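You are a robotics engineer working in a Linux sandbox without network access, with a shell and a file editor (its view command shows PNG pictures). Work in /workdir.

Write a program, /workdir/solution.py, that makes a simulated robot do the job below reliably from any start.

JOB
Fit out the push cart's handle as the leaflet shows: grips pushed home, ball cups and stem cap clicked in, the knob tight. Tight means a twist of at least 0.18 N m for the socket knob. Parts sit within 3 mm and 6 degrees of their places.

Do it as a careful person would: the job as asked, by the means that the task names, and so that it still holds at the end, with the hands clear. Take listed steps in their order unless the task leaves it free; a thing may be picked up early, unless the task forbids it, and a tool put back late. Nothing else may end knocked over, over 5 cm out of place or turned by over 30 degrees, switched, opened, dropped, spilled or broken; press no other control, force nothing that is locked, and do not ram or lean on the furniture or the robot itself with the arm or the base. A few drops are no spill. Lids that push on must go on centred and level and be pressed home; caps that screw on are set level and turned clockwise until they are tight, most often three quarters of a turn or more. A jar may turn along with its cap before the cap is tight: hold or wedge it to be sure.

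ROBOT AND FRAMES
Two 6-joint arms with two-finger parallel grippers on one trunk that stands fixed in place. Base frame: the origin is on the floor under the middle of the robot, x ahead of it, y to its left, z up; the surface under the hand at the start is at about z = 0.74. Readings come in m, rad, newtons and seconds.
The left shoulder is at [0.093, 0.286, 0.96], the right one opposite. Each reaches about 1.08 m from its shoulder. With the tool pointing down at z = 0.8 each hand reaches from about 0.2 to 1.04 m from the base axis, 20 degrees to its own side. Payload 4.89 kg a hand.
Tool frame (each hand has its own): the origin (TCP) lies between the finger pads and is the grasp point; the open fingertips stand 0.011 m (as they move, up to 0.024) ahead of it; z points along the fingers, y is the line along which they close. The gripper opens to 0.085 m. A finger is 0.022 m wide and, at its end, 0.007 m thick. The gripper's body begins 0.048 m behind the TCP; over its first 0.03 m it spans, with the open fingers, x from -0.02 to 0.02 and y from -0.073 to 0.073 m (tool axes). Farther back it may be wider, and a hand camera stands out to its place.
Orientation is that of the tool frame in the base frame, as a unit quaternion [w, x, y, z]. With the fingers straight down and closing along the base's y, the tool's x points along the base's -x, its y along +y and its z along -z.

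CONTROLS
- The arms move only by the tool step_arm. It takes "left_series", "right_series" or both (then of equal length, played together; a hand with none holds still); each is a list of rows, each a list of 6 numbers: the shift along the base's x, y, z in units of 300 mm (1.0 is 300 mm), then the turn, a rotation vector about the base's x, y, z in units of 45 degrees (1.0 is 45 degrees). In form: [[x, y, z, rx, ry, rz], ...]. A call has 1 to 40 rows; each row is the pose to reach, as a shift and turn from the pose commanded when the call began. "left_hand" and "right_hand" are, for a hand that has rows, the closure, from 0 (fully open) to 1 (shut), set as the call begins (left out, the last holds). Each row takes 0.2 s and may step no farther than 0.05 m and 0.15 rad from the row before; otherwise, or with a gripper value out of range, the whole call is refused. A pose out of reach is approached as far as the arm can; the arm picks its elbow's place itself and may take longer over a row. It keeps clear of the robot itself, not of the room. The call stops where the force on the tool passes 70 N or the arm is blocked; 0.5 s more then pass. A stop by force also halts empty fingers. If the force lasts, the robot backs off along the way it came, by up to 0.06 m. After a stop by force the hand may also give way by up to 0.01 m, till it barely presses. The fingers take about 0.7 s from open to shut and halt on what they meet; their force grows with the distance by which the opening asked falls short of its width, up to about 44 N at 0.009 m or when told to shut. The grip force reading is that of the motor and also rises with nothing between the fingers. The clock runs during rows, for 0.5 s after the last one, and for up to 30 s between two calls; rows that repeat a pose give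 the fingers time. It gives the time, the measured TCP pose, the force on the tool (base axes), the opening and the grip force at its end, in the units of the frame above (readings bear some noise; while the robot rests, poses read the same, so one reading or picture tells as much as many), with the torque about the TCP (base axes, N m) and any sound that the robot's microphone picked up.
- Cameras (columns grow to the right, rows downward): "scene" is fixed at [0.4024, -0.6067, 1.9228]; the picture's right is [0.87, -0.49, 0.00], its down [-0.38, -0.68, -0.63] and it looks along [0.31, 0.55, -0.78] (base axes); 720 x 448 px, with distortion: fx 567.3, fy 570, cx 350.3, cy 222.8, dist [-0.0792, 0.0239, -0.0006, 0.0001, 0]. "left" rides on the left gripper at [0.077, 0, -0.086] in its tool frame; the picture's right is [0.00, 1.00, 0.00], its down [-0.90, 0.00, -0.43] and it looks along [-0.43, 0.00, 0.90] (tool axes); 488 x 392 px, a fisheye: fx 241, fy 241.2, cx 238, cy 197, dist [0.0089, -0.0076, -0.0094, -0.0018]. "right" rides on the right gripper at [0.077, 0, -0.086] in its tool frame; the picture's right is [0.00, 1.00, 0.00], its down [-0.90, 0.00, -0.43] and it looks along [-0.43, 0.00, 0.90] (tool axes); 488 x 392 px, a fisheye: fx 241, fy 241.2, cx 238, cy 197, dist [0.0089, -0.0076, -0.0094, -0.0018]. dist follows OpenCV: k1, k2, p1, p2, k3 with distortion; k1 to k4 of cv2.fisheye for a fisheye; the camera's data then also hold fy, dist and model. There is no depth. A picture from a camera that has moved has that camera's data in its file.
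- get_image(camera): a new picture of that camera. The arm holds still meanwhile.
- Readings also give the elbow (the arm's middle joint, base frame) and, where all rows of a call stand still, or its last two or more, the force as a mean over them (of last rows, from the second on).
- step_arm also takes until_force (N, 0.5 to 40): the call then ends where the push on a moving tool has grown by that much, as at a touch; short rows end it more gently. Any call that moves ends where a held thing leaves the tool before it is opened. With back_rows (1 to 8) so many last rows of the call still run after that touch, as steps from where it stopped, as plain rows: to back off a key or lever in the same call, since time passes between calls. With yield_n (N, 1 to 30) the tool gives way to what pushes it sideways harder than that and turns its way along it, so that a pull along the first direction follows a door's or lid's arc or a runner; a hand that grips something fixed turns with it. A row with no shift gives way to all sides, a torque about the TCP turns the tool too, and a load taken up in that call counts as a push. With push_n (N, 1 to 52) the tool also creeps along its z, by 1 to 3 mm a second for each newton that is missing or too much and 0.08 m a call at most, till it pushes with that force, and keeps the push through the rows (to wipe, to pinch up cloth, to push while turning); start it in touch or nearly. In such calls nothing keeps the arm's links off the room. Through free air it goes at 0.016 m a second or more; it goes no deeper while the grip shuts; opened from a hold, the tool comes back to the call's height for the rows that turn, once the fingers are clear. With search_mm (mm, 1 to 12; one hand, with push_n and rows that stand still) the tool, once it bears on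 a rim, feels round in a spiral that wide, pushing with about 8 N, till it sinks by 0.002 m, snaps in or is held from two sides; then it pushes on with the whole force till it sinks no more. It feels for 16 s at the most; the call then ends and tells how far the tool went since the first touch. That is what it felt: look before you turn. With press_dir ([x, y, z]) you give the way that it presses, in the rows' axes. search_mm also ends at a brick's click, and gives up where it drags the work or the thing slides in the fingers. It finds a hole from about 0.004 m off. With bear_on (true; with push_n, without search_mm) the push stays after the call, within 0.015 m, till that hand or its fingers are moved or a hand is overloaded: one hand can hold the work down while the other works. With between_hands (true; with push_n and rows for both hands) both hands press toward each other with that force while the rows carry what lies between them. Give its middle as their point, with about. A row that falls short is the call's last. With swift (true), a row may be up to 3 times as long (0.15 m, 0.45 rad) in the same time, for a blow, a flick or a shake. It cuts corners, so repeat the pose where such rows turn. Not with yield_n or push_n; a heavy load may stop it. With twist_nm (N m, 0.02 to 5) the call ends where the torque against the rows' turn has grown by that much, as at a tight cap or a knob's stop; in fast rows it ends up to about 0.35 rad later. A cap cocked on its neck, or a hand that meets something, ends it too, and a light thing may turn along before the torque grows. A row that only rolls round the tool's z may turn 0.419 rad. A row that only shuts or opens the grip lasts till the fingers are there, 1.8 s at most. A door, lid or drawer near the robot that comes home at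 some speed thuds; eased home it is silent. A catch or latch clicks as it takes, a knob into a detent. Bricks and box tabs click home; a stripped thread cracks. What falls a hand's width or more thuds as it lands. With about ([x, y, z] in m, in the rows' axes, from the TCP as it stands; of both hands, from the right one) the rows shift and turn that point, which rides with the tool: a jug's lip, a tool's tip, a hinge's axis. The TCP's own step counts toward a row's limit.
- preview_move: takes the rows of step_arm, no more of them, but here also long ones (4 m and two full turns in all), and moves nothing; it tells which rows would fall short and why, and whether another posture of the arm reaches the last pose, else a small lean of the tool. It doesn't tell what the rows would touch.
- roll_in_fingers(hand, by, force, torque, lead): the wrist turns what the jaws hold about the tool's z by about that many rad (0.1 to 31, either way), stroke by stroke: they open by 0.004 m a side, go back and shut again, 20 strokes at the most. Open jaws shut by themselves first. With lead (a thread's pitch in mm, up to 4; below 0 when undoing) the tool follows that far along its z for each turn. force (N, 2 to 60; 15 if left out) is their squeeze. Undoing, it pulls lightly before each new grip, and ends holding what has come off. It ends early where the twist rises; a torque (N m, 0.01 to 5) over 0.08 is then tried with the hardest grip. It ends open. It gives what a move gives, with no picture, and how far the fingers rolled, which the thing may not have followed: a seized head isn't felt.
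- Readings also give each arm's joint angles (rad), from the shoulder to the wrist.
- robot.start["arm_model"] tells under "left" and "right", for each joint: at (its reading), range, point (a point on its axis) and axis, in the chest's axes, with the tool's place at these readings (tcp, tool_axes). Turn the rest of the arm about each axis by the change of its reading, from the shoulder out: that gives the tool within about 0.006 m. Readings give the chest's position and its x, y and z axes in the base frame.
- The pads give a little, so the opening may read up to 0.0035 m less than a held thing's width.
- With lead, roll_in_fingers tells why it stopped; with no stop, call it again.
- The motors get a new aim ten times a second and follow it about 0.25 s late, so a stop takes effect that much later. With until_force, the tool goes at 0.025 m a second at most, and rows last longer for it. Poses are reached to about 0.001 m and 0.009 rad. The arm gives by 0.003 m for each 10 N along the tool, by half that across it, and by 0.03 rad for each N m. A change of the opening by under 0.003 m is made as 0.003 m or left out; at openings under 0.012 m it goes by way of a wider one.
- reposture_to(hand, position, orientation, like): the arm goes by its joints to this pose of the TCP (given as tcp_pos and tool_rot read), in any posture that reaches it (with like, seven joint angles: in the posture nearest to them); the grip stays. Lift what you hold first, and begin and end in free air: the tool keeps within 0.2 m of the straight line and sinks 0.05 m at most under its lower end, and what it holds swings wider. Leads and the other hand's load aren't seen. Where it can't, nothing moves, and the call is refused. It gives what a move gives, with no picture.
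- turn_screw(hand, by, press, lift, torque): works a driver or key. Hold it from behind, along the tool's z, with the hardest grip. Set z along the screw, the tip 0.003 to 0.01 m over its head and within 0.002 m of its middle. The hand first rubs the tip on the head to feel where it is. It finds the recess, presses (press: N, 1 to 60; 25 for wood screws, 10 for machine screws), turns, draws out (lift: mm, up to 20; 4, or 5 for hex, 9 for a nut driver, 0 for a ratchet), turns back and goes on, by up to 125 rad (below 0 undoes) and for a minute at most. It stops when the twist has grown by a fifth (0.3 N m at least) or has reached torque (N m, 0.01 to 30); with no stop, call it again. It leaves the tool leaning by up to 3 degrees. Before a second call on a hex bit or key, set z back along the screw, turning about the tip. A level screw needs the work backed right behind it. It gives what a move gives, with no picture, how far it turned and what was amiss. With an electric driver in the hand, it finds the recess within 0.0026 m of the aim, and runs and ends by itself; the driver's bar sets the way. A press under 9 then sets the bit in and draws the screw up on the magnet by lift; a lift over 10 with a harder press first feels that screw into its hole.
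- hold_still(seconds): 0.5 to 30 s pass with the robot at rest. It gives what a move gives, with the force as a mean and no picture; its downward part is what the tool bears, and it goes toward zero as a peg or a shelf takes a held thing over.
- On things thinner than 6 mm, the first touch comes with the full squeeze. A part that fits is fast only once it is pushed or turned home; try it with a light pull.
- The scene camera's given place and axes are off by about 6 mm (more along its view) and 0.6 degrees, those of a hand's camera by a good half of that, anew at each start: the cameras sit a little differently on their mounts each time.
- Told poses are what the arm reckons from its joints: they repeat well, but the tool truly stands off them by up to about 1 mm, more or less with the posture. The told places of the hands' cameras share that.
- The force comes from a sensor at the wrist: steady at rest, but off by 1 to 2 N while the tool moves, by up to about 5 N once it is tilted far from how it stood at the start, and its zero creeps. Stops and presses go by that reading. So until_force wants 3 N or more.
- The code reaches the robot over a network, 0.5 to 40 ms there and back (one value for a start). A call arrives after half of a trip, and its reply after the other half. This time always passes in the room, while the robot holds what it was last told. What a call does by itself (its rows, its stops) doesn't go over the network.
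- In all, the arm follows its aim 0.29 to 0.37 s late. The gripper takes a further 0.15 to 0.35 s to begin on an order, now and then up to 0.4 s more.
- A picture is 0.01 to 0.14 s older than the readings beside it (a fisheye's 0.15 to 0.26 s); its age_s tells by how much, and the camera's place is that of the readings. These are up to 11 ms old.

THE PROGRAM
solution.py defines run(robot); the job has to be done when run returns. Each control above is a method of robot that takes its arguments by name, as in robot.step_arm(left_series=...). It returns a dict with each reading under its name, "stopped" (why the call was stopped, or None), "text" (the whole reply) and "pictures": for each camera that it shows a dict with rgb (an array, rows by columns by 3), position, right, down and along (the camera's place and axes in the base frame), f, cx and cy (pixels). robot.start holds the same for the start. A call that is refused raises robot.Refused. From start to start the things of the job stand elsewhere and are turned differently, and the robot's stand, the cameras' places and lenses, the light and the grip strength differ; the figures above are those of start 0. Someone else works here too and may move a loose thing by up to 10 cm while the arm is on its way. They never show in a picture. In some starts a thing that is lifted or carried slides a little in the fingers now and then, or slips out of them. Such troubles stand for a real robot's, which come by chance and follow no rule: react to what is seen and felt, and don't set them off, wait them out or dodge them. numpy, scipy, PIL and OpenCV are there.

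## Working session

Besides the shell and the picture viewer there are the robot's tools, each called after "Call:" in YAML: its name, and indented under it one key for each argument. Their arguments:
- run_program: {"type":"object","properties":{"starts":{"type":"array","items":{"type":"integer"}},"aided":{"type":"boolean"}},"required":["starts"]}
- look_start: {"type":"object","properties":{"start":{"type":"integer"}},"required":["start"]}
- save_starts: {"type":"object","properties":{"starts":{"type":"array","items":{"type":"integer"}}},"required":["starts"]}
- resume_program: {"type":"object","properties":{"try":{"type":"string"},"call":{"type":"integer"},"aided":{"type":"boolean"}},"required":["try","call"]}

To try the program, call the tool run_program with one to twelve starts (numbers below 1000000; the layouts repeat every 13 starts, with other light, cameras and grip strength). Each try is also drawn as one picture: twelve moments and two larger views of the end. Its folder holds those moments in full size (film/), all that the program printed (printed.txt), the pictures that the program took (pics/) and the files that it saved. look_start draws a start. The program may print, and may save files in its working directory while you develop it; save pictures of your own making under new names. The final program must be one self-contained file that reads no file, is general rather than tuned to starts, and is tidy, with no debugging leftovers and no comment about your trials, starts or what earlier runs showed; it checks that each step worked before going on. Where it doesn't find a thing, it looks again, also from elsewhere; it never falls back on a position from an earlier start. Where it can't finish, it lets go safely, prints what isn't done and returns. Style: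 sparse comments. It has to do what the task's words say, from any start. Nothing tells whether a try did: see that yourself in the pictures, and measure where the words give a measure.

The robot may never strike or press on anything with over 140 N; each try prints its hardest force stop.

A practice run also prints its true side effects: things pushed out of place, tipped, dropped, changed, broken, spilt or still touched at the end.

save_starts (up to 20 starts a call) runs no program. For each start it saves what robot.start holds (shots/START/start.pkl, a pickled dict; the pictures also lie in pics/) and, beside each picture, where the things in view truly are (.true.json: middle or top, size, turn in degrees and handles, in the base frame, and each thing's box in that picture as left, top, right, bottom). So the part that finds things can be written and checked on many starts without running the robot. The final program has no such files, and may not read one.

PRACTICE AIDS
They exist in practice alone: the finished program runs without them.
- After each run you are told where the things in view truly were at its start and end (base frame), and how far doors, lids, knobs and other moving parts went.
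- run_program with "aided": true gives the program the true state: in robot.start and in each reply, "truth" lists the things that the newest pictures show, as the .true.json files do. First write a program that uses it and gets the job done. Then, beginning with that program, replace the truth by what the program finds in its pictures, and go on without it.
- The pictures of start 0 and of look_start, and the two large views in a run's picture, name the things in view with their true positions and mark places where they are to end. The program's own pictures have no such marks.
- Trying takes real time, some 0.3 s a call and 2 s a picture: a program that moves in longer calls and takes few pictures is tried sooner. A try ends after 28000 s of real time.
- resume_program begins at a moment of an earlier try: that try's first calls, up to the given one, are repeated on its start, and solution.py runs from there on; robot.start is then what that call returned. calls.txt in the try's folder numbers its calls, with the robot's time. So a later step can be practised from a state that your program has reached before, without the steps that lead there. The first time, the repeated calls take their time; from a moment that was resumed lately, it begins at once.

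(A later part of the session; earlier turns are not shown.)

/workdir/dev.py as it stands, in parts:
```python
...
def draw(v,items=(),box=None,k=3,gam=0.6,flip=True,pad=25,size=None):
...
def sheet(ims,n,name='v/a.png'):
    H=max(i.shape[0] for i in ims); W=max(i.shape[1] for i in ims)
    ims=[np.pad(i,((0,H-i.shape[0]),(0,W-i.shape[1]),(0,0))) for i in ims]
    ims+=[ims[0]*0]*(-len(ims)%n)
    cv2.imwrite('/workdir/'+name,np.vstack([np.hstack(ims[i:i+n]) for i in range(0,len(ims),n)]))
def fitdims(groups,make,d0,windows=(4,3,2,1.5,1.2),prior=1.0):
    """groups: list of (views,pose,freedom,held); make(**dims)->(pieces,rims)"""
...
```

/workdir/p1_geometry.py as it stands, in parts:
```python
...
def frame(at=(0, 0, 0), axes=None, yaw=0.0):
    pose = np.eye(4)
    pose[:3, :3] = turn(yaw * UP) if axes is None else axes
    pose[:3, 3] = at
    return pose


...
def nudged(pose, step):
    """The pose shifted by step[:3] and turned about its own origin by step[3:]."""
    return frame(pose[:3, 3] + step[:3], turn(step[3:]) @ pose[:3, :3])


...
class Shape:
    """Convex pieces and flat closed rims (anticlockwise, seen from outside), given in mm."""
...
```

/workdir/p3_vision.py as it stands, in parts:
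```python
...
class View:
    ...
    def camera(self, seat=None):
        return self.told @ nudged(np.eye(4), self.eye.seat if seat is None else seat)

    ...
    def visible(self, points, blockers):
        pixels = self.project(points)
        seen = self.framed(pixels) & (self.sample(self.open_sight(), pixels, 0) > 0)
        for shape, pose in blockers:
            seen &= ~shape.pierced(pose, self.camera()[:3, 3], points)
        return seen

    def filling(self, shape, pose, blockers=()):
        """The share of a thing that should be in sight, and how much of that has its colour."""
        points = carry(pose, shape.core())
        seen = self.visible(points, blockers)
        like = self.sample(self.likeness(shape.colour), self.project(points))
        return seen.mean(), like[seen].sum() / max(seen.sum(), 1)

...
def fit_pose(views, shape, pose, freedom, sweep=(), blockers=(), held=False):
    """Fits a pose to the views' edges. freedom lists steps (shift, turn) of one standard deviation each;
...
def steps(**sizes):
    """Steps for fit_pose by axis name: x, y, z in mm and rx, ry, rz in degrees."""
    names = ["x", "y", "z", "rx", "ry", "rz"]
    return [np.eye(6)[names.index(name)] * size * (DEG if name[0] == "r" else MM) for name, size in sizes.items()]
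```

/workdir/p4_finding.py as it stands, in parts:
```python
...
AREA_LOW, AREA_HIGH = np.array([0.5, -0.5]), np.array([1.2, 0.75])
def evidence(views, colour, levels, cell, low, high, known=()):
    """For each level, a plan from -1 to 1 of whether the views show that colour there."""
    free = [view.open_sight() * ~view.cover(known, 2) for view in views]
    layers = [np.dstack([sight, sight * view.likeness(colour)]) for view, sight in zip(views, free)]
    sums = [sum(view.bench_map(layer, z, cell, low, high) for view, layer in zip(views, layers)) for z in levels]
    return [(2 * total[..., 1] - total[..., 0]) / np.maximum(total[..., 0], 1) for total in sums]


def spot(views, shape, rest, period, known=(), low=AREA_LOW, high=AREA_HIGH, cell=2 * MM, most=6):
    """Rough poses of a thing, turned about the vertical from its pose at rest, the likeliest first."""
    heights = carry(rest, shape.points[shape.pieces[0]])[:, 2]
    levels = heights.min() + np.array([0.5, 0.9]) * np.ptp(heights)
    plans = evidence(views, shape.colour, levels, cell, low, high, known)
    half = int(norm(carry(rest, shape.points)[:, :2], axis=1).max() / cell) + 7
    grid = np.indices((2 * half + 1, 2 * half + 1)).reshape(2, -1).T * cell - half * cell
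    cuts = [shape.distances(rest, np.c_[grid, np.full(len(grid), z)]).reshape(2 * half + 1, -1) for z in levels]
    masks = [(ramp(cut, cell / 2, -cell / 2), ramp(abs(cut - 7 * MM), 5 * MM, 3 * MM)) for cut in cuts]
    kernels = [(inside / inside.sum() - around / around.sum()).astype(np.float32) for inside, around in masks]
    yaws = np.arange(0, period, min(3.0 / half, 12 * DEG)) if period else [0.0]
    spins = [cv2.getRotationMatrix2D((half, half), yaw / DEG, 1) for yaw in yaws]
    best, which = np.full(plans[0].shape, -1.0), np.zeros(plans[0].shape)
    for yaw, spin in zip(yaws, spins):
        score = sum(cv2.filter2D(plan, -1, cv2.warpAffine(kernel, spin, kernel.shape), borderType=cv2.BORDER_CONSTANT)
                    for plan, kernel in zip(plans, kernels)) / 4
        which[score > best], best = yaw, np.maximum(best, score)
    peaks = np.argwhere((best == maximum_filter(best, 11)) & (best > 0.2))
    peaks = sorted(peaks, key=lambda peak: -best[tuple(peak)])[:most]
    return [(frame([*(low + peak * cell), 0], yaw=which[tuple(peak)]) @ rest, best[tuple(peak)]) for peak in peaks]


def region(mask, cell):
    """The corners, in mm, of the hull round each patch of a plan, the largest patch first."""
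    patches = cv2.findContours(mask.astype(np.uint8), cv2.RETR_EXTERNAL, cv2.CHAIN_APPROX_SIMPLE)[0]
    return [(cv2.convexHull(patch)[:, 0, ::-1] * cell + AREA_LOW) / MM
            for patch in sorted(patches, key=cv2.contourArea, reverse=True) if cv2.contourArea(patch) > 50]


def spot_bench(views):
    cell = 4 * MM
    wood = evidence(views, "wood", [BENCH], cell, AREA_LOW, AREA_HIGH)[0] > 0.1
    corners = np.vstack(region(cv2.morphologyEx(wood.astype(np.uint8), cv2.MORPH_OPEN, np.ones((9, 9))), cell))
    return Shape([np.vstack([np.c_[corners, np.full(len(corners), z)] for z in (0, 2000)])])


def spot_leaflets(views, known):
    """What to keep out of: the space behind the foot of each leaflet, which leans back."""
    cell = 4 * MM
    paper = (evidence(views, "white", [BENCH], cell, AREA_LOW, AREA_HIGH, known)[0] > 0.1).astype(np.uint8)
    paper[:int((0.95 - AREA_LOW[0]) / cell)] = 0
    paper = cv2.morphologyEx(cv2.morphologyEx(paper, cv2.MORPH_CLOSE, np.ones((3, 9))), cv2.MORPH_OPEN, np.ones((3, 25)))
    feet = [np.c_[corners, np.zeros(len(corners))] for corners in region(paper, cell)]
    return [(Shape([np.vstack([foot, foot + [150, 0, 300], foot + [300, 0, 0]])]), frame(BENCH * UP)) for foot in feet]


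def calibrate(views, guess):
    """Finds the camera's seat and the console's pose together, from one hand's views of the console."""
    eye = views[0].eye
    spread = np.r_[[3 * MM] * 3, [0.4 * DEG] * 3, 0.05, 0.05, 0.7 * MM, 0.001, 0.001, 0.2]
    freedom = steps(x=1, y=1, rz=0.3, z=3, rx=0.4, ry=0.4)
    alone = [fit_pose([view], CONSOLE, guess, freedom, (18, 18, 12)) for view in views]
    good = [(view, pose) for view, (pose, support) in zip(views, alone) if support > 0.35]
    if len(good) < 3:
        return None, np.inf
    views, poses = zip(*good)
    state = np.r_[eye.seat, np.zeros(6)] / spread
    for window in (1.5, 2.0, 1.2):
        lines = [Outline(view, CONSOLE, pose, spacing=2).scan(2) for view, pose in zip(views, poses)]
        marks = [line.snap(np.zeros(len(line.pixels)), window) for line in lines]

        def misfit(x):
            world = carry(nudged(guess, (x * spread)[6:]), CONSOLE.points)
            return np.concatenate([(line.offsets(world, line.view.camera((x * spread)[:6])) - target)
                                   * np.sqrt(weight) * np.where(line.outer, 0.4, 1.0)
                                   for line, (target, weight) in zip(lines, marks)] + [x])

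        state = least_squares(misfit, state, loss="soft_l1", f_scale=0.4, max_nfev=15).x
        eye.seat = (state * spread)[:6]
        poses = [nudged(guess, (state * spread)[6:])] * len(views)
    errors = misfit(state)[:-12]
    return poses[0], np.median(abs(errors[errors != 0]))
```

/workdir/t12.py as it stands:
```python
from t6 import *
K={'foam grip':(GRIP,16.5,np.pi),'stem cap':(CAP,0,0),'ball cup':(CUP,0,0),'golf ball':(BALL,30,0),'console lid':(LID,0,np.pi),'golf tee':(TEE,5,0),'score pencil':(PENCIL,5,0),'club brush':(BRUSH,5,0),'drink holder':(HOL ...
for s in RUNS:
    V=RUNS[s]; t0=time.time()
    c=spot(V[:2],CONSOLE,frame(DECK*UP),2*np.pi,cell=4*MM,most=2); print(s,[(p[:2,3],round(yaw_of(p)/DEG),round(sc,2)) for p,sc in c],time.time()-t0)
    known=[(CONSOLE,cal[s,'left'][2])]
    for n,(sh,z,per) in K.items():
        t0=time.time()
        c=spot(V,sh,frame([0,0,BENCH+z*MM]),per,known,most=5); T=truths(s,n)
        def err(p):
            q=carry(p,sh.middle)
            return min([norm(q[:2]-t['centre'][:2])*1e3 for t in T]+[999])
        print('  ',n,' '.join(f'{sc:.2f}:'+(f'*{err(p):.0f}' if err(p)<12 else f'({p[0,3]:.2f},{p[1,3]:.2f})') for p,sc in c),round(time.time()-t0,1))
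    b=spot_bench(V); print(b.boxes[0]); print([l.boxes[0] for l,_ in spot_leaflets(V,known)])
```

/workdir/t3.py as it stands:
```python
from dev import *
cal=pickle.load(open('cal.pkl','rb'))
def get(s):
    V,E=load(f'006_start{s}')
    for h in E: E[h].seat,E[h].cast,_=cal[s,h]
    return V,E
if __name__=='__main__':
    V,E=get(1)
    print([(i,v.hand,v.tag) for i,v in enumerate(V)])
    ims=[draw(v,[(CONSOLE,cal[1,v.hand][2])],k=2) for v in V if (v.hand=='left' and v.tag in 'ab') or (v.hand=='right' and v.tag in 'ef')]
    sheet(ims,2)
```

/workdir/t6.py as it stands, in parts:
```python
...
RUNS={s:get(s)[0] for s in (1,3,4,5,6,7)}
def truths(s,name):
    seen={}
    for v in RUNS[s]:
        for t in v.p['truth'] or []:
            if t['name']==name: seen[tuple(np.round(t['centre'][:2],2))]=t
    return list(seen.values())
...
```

View /workdir/v/a.png

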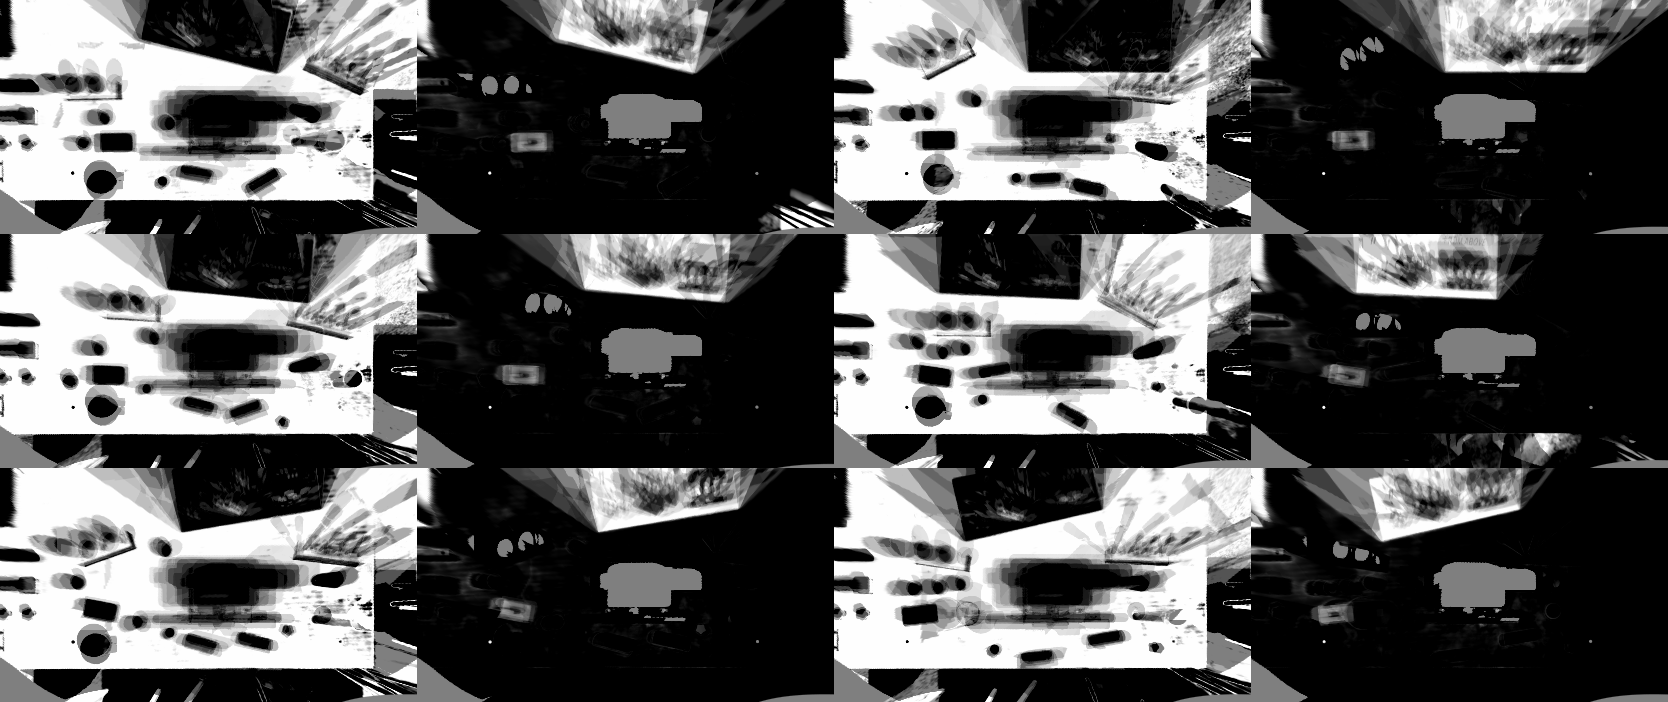

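```bash
cd /workdir && python3 - <<'EOF'
s=open('p4_finding.py').read()
s=s.replace('a plan from -1 to 1 of whether the views show that colour there','a plan of the share of the views that show that colour there')
s=s.replace('[(2 * total[..., 1] - total[..., 0]) / np.maximum(total[..., 0], 1) for total in sums]','[total[..., 1] / np.maximum(total[..., 0], 1) for total in sums]')
s=s.replace('zip(plans, kernels)) / 4','zip(plans, kernels)) / 2')
a=s.index('def region'); b=s.index('def calibrate')
s=s[:a]+'''def spot_bench_corner(views):
    """Where the bench's near edge and its right end meet."""
    cell = 4 * MM
    wood = evidence(views, "wood", [BENCH], cell, AREA_LOW, AREA_HIGH)[0]
    rows, columns = wood.shape
    shares = (wood[:, columns // 6:-columns // 6].mean(1), wood[rows // 6:rows // 2].mean(0))
    return AREA_LOW + cell * np.array([np.argmax(share > 0.55) for share in shares])


def spot_leaflet(views, known):
    """What to keep out of: the space behind the foot of the leaflet, which leans back."""
    cell, low = 4 * MM, np.array([0.9, AREA_LOW[1]])
    paper = (evidence(views, "white", [BENCH], cell, low, AREA_HIGH, known)[0] > 0.7).astype(np.uint8)
    patches = cv2.findContours(paper, cv2.RETR_EXTERNAL, cv2.CHAIN_APPROX_SIMPLE)[0]
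    feet = [(cv2.convexHull(patch)[:, 0, ::-1] * cell + low) / MM for patch in patches if cv2.contourArea(patch) > 150]
    feet = [np.c_[foot, np.zeros(len(foot))] for foot in feet]
    return [(Shape([np.vstack([foot, foot + [150, 0, 300], foot + [300, 0, 0]])]), frame(BENCH * UP)) for foot in feet]


'''+s[b:]
open('p4_finding.py','w').write(s)
s=open('t12.py').read()
s=s.replace("known,most=5)","known,low=low,most=5)").replace("    for n,(sh","    low=spot_bench_corner(V); print(low)\n    for n,(sh").replace("b=spot_bench(V); print(b.boxes[0]); ","").replace('spot_leaflets','spot_leaflet')
open('t12.py','w').write(s)
EOF
python3 t12.py | cut -c1-150
cat > t14.py <<'EOF'
from t6 import *
K={1:(.76,-.21),3:(.78,-.07),4:(.64,-.10),5:(.74,-.21),6:(.72,-.11),7:(.67,-.21)}
out=[];G=[]
for s,c in K.items():
    V=RUNS[s]; c=np.array(c); p=spot(V,KNOB,frame(BENCH*UP),0,[(CONSOLE,cal[s,'left'][2])],c-.04,c+.04)[0][0]
    vs=sorted([v for v in V if v.visible(p[None,:3,3]+[0,0,.01],[(CONSOLE,cal[s,'left'][2])])[0]],key=lambda v:norm(v.camera()[:3,3]-p[:3,3]))
    out+=[draw(v,[(KNOB,p)],k=5,size=(60,60)) for v in vs[:3]]
sheet(out,6)
EOF
python3 t14.py
```

```text
1 [(array([0.812, 0.092]), 0, np.float64(0.62)), (array([0.872, 0.092]), -180, np.float64(0.58))] 0.6240582466125488
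[ 0.6   -0.368]
   foam grip 0.76:*2 0.75:*1 0.56:(0.84,0.67) 0.51:(0.61,-0.15) 0.51:(0.61,-0.10) 0.7
   stem cap 0.91:*1 0.65:(0.87,-0.14) 0.35:(0.84,-0.18) 0.26:(0.87,-0.20) 0.3
   ball cup 0.87:(0.83,0.24) 0.85:*0 0.78:(0.84,0.43) 0.3
   golf ball 0.58:*4 0.55:*5 0.54:*5 0.39:(1.05,0.73) 0.36:(1.00,-0.07) 0.3
   console lid 0.92:*1 0.46:(0.94,0.70) 0.7
   golf tee 0.69:*1 0.68:*1 0.66:*1 0.34:(0.74,0.20) 0.33:(0.97,-0.32) 0.4
   score pencil 0.76:*1 0.41:(0.91,-0.30) 0.34:(0.78,-0.37) 0.4
   club brush 0.51:*6 0.33:(0.91,0.61) 0.24:(0.92,0.73) 0.23:(1.02,0.01) 0.22:(1.03,0.03) 0.3
   drink holder 0.80:*4 0.39:(0.84,0.64) 0.37:(0.68,-0.04) 0.36:(0.63,-0.34) 0.35:(0.69,0.15) 0.9
   umbrella socket 0.77:*4 0.71:*2 0.52:(0.87,-0.23) 0.29:(0.63,0.30) 0.29:(0.69,0.23) 1.3
   umbrella tube 0.52:(0.61,-0.21) 0.49:*3 0.46:(0.76,-0.20) 0.46:(0.76,-0.35) 0.45:(0.80,-0.35) 0.3
   knob 0.76:(0.77,0.66) 0.71:(0.77,0.73) 0.63:(0.68,-0.07) 0.55:(0.69,0.20) 0.55:(0.85,0.73) 0.3
[(array([ 1.124, -0.008,  0.   ]), array([1.496, 0.18 , 0.3  ])), (array([1.08 , 0.712, 0.   ]), array([1.496, 0.748, 0.3  ])), (array([ 0.984, -0.12 
3 [(array([0.808, 0.092]), 0, np.float64(0.61)), (array([ 0.732, -0.428]), 92, np.float64(0.57))] 0.6314425468444824
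[ 0.6   -0.368]
   foam grip 0.76:*1 0.68:*2 0.58:(0.84,0.67) 0.57:(0.62,-0.26) 0.56:(0.76,-0.36) 0.7
   stem cap 0.90:*1 0.60:(0.76,-0.16) 0.35:(0.73,-0.23) 0.34:(0.75,-0.23) 0.3
   ball cup 0.80:*2 0.78:(0.89,0.32) 0.73:(0.86,0.46) 0.3
   golf ball 0.61:*2 0.60:*3 0.57:*4 0.43:(1.05,0.74) 0.39:(1.00,-0.24) 0.3
   console lid 0.91:*2 0.48:(0.94,0.70) 0.6
   golf tee 0.68:*0 0.67:*1 0.67:*0 0.40:(0.74,0.21) 0.31:(0.74,0.13) 0.3
   score pencil 0.74:*1 0.45:(0.78,-0.37) 0.21:(0.93,-0.28) 0.3
   club brush 0.44:*4 0.32:(0.91,0.61) 0.27:(0.91,0.69) 0.24:(0.92,0.73) 0.24:(1.01,-0.14) 0.3
   drink holder 0.79:*2 0.42:(0.63,-0.03) 0.39:(0.83,0.64) 0.34:(1.02,0.72) 0.32:(0.62,-0.24) 0.9
   umbrella socket 0.76:*1 0.68:*3 0.67:(0.73,-0.25) 0.30:(0.68,0.16) 0.30:(0.64,0.24) 1.3
   umbrella tube 0.52:(0.62,-0.27) 0.48:(0.61,-0.20) 0.45:(0.75,-0.35) 0.43:(0.79,-0.35) 0.41:(0.61,-0.14) 0.3
   knob 0.83:(0.78,-0.07) 0.77:(0.77,0.66) 0.71:(0.77,0.73) 0.59:(0.85,0.73) 0.54:(0.67,0.08) 0.3
[(array([1.068, 0.712, 0.   ]), array([1.496, 0.748, 0.3  ])), (array([ 0.988, -0.3  ,  0.   ]), array([1.496, 0.184, 0.3  ]))]
4 [(array([0.812, 0.092]), 0, np.float64(0.62)), (array([0.872, 0.088]), -180, np.float64(0.59))] 0.6649911403656006
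[ 0.604 -0.368]
   foam grip 0.77:*2 0.76:*3 0.57:(0.85,0.67) 0.50:(0.76,-0.36) 0.50:(0.79,-0.36) 0.7
   stem cap 0.89:*1 0.64:(0.80,-0.13) 0.30:(0.80,-0.18) 0.28:(0.82,-0.19) 0.4
   ball cup 0.93:*1 0.84:(0.88,0.29) 0.78:(0.85,0.45) 0.3
   golf ball 0.60:*3 0.52:*6 0.51:*3 0.42:(1.05,0.73) 0.37:(1.01,-0.15) 0.3
   console lid 0.94:*1 0.47:(0.94,0.70) 0.7
   golf tee 0.70:*0 0.67:*1 0.67:*1 0.34:(0.90,-0.28) 0.26:(0.93,-0.28) 0.3
   score pencil 0.76:*1 0.32:(0.89,-0.26) 0.3
   club brush 0.51:*6 0.30:(0.91,0.61) 0.24:(1.03,-0.06) 0.24:(0.92,0.73) 0.24:(1.05,0.08) 0.3
   drink holder 0.78:*1 0.42:(0.77,-0.28) 0.39:(0.84,0.64) 0.39:(0.69,0.02) 0.35:(0.69,0.15) 1.0
   umbrella socket 0.78:*1 0.67:*1 0.61:(0.81,-0.22) 0.30:(0.73,0.35) 0.30:(0.74,0.27) 1.3
   umbrella tube 0.53:*10 0.46:(0.71,-0.35) 0.46:(0.62,-0.20) 0.45:(0.79,-0.35) 0.44:(0.75,-0.35) 0.3
   knob 0.81:(0.64,-0.10) 0.77:(0.77,0.65) 0.71:(0.77,0.73) 0.58:(0.69,-0.02) 0.57:(0.85,0.73) 0.3
[(array([1.06 , 0.708, 0.   ]), array([1.496, 0.748, 0.3  ])), (array([ 1.   , -0.188,  0.   ]), array([1.496, 0.288, 0.3  ]))]
5 [(array([0.808, 0.092]), 0, np.float64(0.59)), (array([0.872, 0.084]), 178, np.float64(0.56))] 0.6595427989959717
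[ 0.604 -0.368]
   foam grip 0.79:*2 0.74:*1 0.56:(0.84,0.67) 0.52:(0.79,-0.36) 0.47:(0.76,0.68) 0.7
   stem cap 0.86:*1 0.63:(0.84,-0.16) 0.30:(0.87,-0.23) 0.29:(0.84,-0.20) 0.24:(1.07,0.22) 0.4
   ball cup 0.77:*0 0.77:(0.84,0.42) 0.76:(0.85,0.35) 0.4
   golf ball 0.59:*1 0.58:*4 0.52:*3 0.44:(1.19,0.54) 0.42:(1.05,0.73) 0.4
   console lid 0.93:*1 0.48:(0.94,0.70) 0.21:(1.11,0.14) 0.7
   golf tee 0.71:*1 0.70:*1 0.68:*2 0.26:(0.94,-0.20) 0.24:(0.74,0.21) 0.3
   score pencil 0.74:*0 0.41:(0.78,-0.37) 0.4
   club brush 0.53:*4 0.33:(0.91,0.61) 0.27:(0.77,0.47) 0.24:(1.03,0.13) 0.24:(0.92,0.73) 0.3
   drink holder 0.78:*4 0.40:(0.83,0.64) 0.38:(0.79,0.26) 0.38:(0.69,-0.34) 0.29:(1.13,0.71) 0.9
   umbrella socket 0.78:*2 0.68:*2 0.58:(0.87,-0.25) 0.32:(0.71,0.27) 0.32:(0.70,0.35) 1.3
   umbrella tube 0.48:(0.62,-0.20) 0.45:(0.75,-0.35) 0.45:(0.80,-0.35) 0.44:(0.62,-0.35) 0.41:(0.62,-0.14) 0.3
   knob 0.78:(0.74,-0.21) 0.77:(0.77,0.65) 0.71:(0.77,0.73) 0.57:(0.68,0.07) 0.55:(0.78,0.31) 0.3
[(array([1.136, 0.012, 0.   ]), array([1.496, 0.128, 0.3  ])), (array([1.06 , 0.704, 0.   ]), array([1.496, 0.748, 0.3  ])), (array([1.008, 0.012, 0. 
6 [(array([0.812, 0.092]), 0, np.float64(0.63)), (array([0.872, 0.088]), -180, np.float64(0.6))] 0.6412017345428467
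[ 0.6   -0.372]
   foam grip 0.81:*2 0.73:*2 0.58:(0.84,0.67) 0.56:(0.76,-0.36) 0.56:(0.79,-0.36) 0.7
   stem cap 0.87:*1 0.59:(0.86,-0.20) 0.34:(0.85,-0.25) 0.32:(0.88,-0.27) 0.25:(1.10,-0.02) 0.4
   ball cup 0.90:*1 0.79:*2 0.78:(0.95,0.25) 0.3
   golf ball 0.63:*2 0.63:*2 0.58:*3 0.38:(1.09,-0.19) 0.37:(1.00,0.73) 0.3
   console lid 0.90:*2 0.43:(0.94,0.70) 0.6
   golf tee 0.68:*2 0.68:*2 0.68:*2 0.37:(0.94,-0.29) 0.27:(0.88,0.21) 0.3
   score pencil 0.53:*1 0.48:(0.78,-0.37) 0.3
   club brush 0.50:*3 0.28:(1.08,-0.09) 0.26:(0.91,0.61) 0.25:(0.77,0.47) 0.25:(1.06,0.05) 0.3
   drink holder 0.79:*4 0.40:(1.02,0.72) 0.39:(0.83,0.64) 0.39:(0.70,-0.01) 0.33:(0.69,0.15) 0.9
   umbrella socket 0.77:*1 0.71:*2 0.56:(0.88,-0.29) 0.30:(0.71,0.19) 0.30:(0.71,0.28) 1.3
   umbrella tube 0.54:*5 0.47:(0.61,-0.20) 0.43:(0.75,-0.36) 0.43:(1.04,0.73) 0.42:(0.79,-0.36) 0.3
   knob 0.82:(0.72,-0.11) 0.78:(0.76,0.65) 0.72:(0.76,0.72) 0.62:(0.69,0.03) 0.61:(0.68,-0.05) 0.3
[(array([1.096, 0.712, 0.   ]), array([1.496, 0.748, 0.3  ])), (array([ 1.012, -0.216,  0.   ]), array([1.496, 0.252, 0.3  ]))]
7 [(array([0.808, 0.092]), 0, np.float64(0.62)), (array([0.872, 0.092]), -180, np.float64(0.59))] 0.6240131855010986
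[ 0.6   -0.368]
   foam grip 0.82:*1 0.61:*2 0.59:(0.84,0.67) 0.54:(0.61,-0.19) 0.54:(0.61,-0.14) 0.7
   stem cap 0.90:*1 0.58:(0.85,-0.12) 0.30:(0.84,-0.17) 0.26:(0.87,-0.18) 0.20:(1.09,0.16) 0.4
   ball cup 0.79:*1 0.77:(0.85,0.37) 0.67:(0.84,0.43) 0.3
   golf ball 0.58:*2 0.57:*2 0.53:*1 0.40:(1.05,0.73) 0.36:(1.09,-0.04) 0.3
   console lid 0.82:*2 0.43:(0.94,0.70) 0.7
   golf tee 0.70:*1 0.68:*1 0.65:*0 0.33:(0.93,-0.23) 0.28:(0.74,0.13) 0.3
   score pencil 0.73:*1 0.44:(0.78,-0.37) 0.3
   club brush 0.42:*7 0.32:(0.75,0.51) 0.27:(0.91,0.61) 0.25:(0.76,0.47) 0.24:(0.92,0.73) 0.3
   drink holder 0.58:(0.76,0.35) 0.41:(0.70,-0.05) 0.38:(0.63,0.13) 0.38:(0.63,0.16) 0.38:(0.83,0.64) 0.9
   umbrella socket 0.75:*2 0.71:*2 0.29:(0.63,0.31) 0.29:(0.68,0.23) 1.3
   umbrella tube 0.55:*4 0.49:(0.61,-0.21) 0.44:(0.75,-0.35) 0.43:(0.80,-0.35) 0.40:(0.61,-0.13) 0.3
   knob 0.82:(0.67,-0.21) 0.76:(0.76,0.65) 0.70:(0.76,0.72) 0.61:(0.70,-0.10) 0.60:(0.69,-0.02) 0.3
[(array([1.052, 0.7  , 0.   ]), array([1.496, 0.748, 0.3  ])), (array([ 0.984, -0.056,  0.   ]), array([1.496, 0.392, 0.3  ]))]
```

View /workdir/v/a.png

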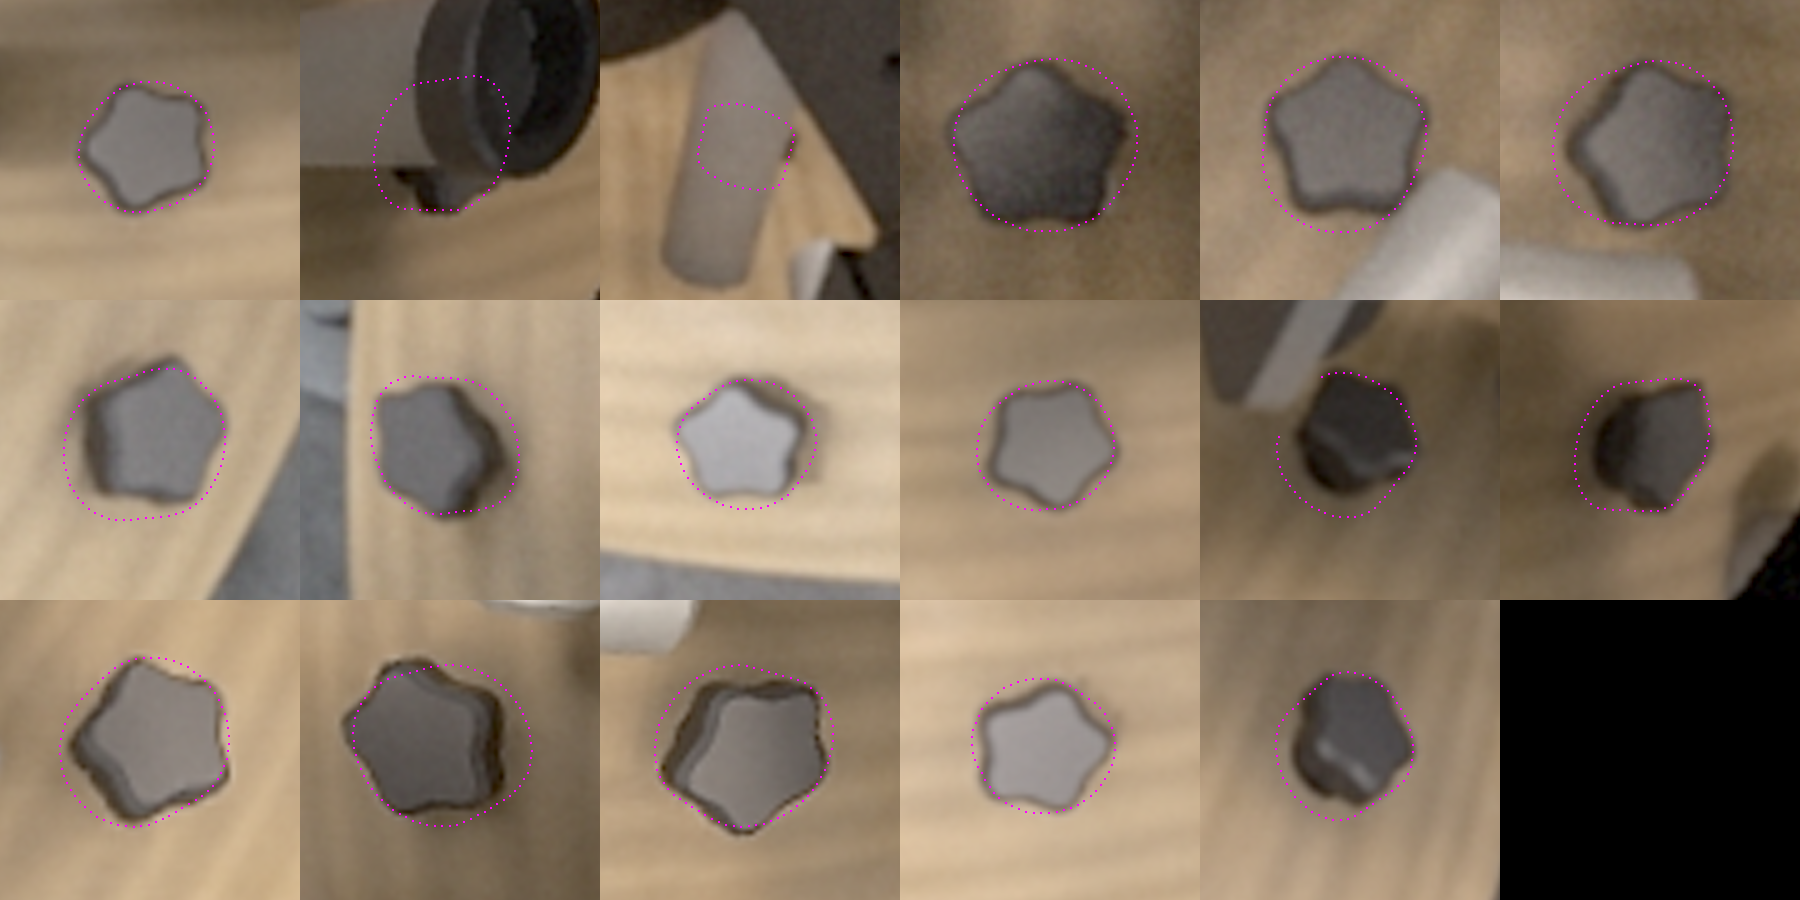

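```bash
cd /workdir && cat > t14.py <<'EOF'
from t6 import *
K={1:(.76,-.21),3:(.78,-.07),4:(.64,-.10),5:(.74,-.21),6:(.72,-.11),7:(.67,-.21)}
def star(r,d,z):
    a=np.arange(60)*np.pi/30; q=r+d*np.cos(5*a); return np.c_[q*np.cos(a),q*np.sin(a),np.full(60,z)]
def mk(r,d,z0,z1,hr,b): return [np.vstack([star(r,d,z0),star(r,d,z1-b),star(r-b,d,z1)]),rod(hr,0,z0+1)],[star(r-b/2,d,z1)]
d=dict(r=14.5,d=1.5,z0=9,z1=19,hr=9,b=1)
sh=Shape(*mk(**d),'dark')
out=[];G=[]
for s,c in K.items():
    V=RUNS[s]; c=np.array(c); kn=[(CONSOLE,cal[s,'left'][2])]+[(TUBE,frame([*t['centre'][:2],BENCH])) for t in truths(s,'umbrella tube')]
    p=spot(V,sh,frame(BENCH*UP),2*np.pi/5,kn,c-.04,c+.04)[0][0]
    vs=sorted([v for v in V if v.hand=='right' and v.filling(sh,p,kn)[0]>.97],key=lambda v:norm(v.camera()[:3,3]-p[:3,3]))[:4]
    p,sup=max([fit_pose(vs,sh,nudged(p,np.r_[0,0,0,0,0,a*DEG]),steps(x=1,y=1,rz=3),(4,4,4)) for a in (-24,0,24)],key=lambda r:r[1]); print(sup,len(vs))
    G.append((vs,p,steps(x=1,y=1,rz=2),False))
sh,P=fitdims(G,mk,d,windows=(3,3,2,2,1.5,1.2))
out=[draw(v,[(sh,p)],k=5,size=(60,60)) for g,p in zip(G,P) for v in g[0]][:18]
sheet(out,6)
EOF
python3 t14.py
```

```text
0.8666666666666667 1
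0.7235494880546075 4
0.6108108108108108 3
0.6779661016949152 2
0.7158273381294964 4
0.6752136752136753 2
{'r': 15.13, 'd': 1.66, 'z0': 11.09, 'z1': 22.63, 'hr': 10.2, 'b': 2.76} med 0.3
```

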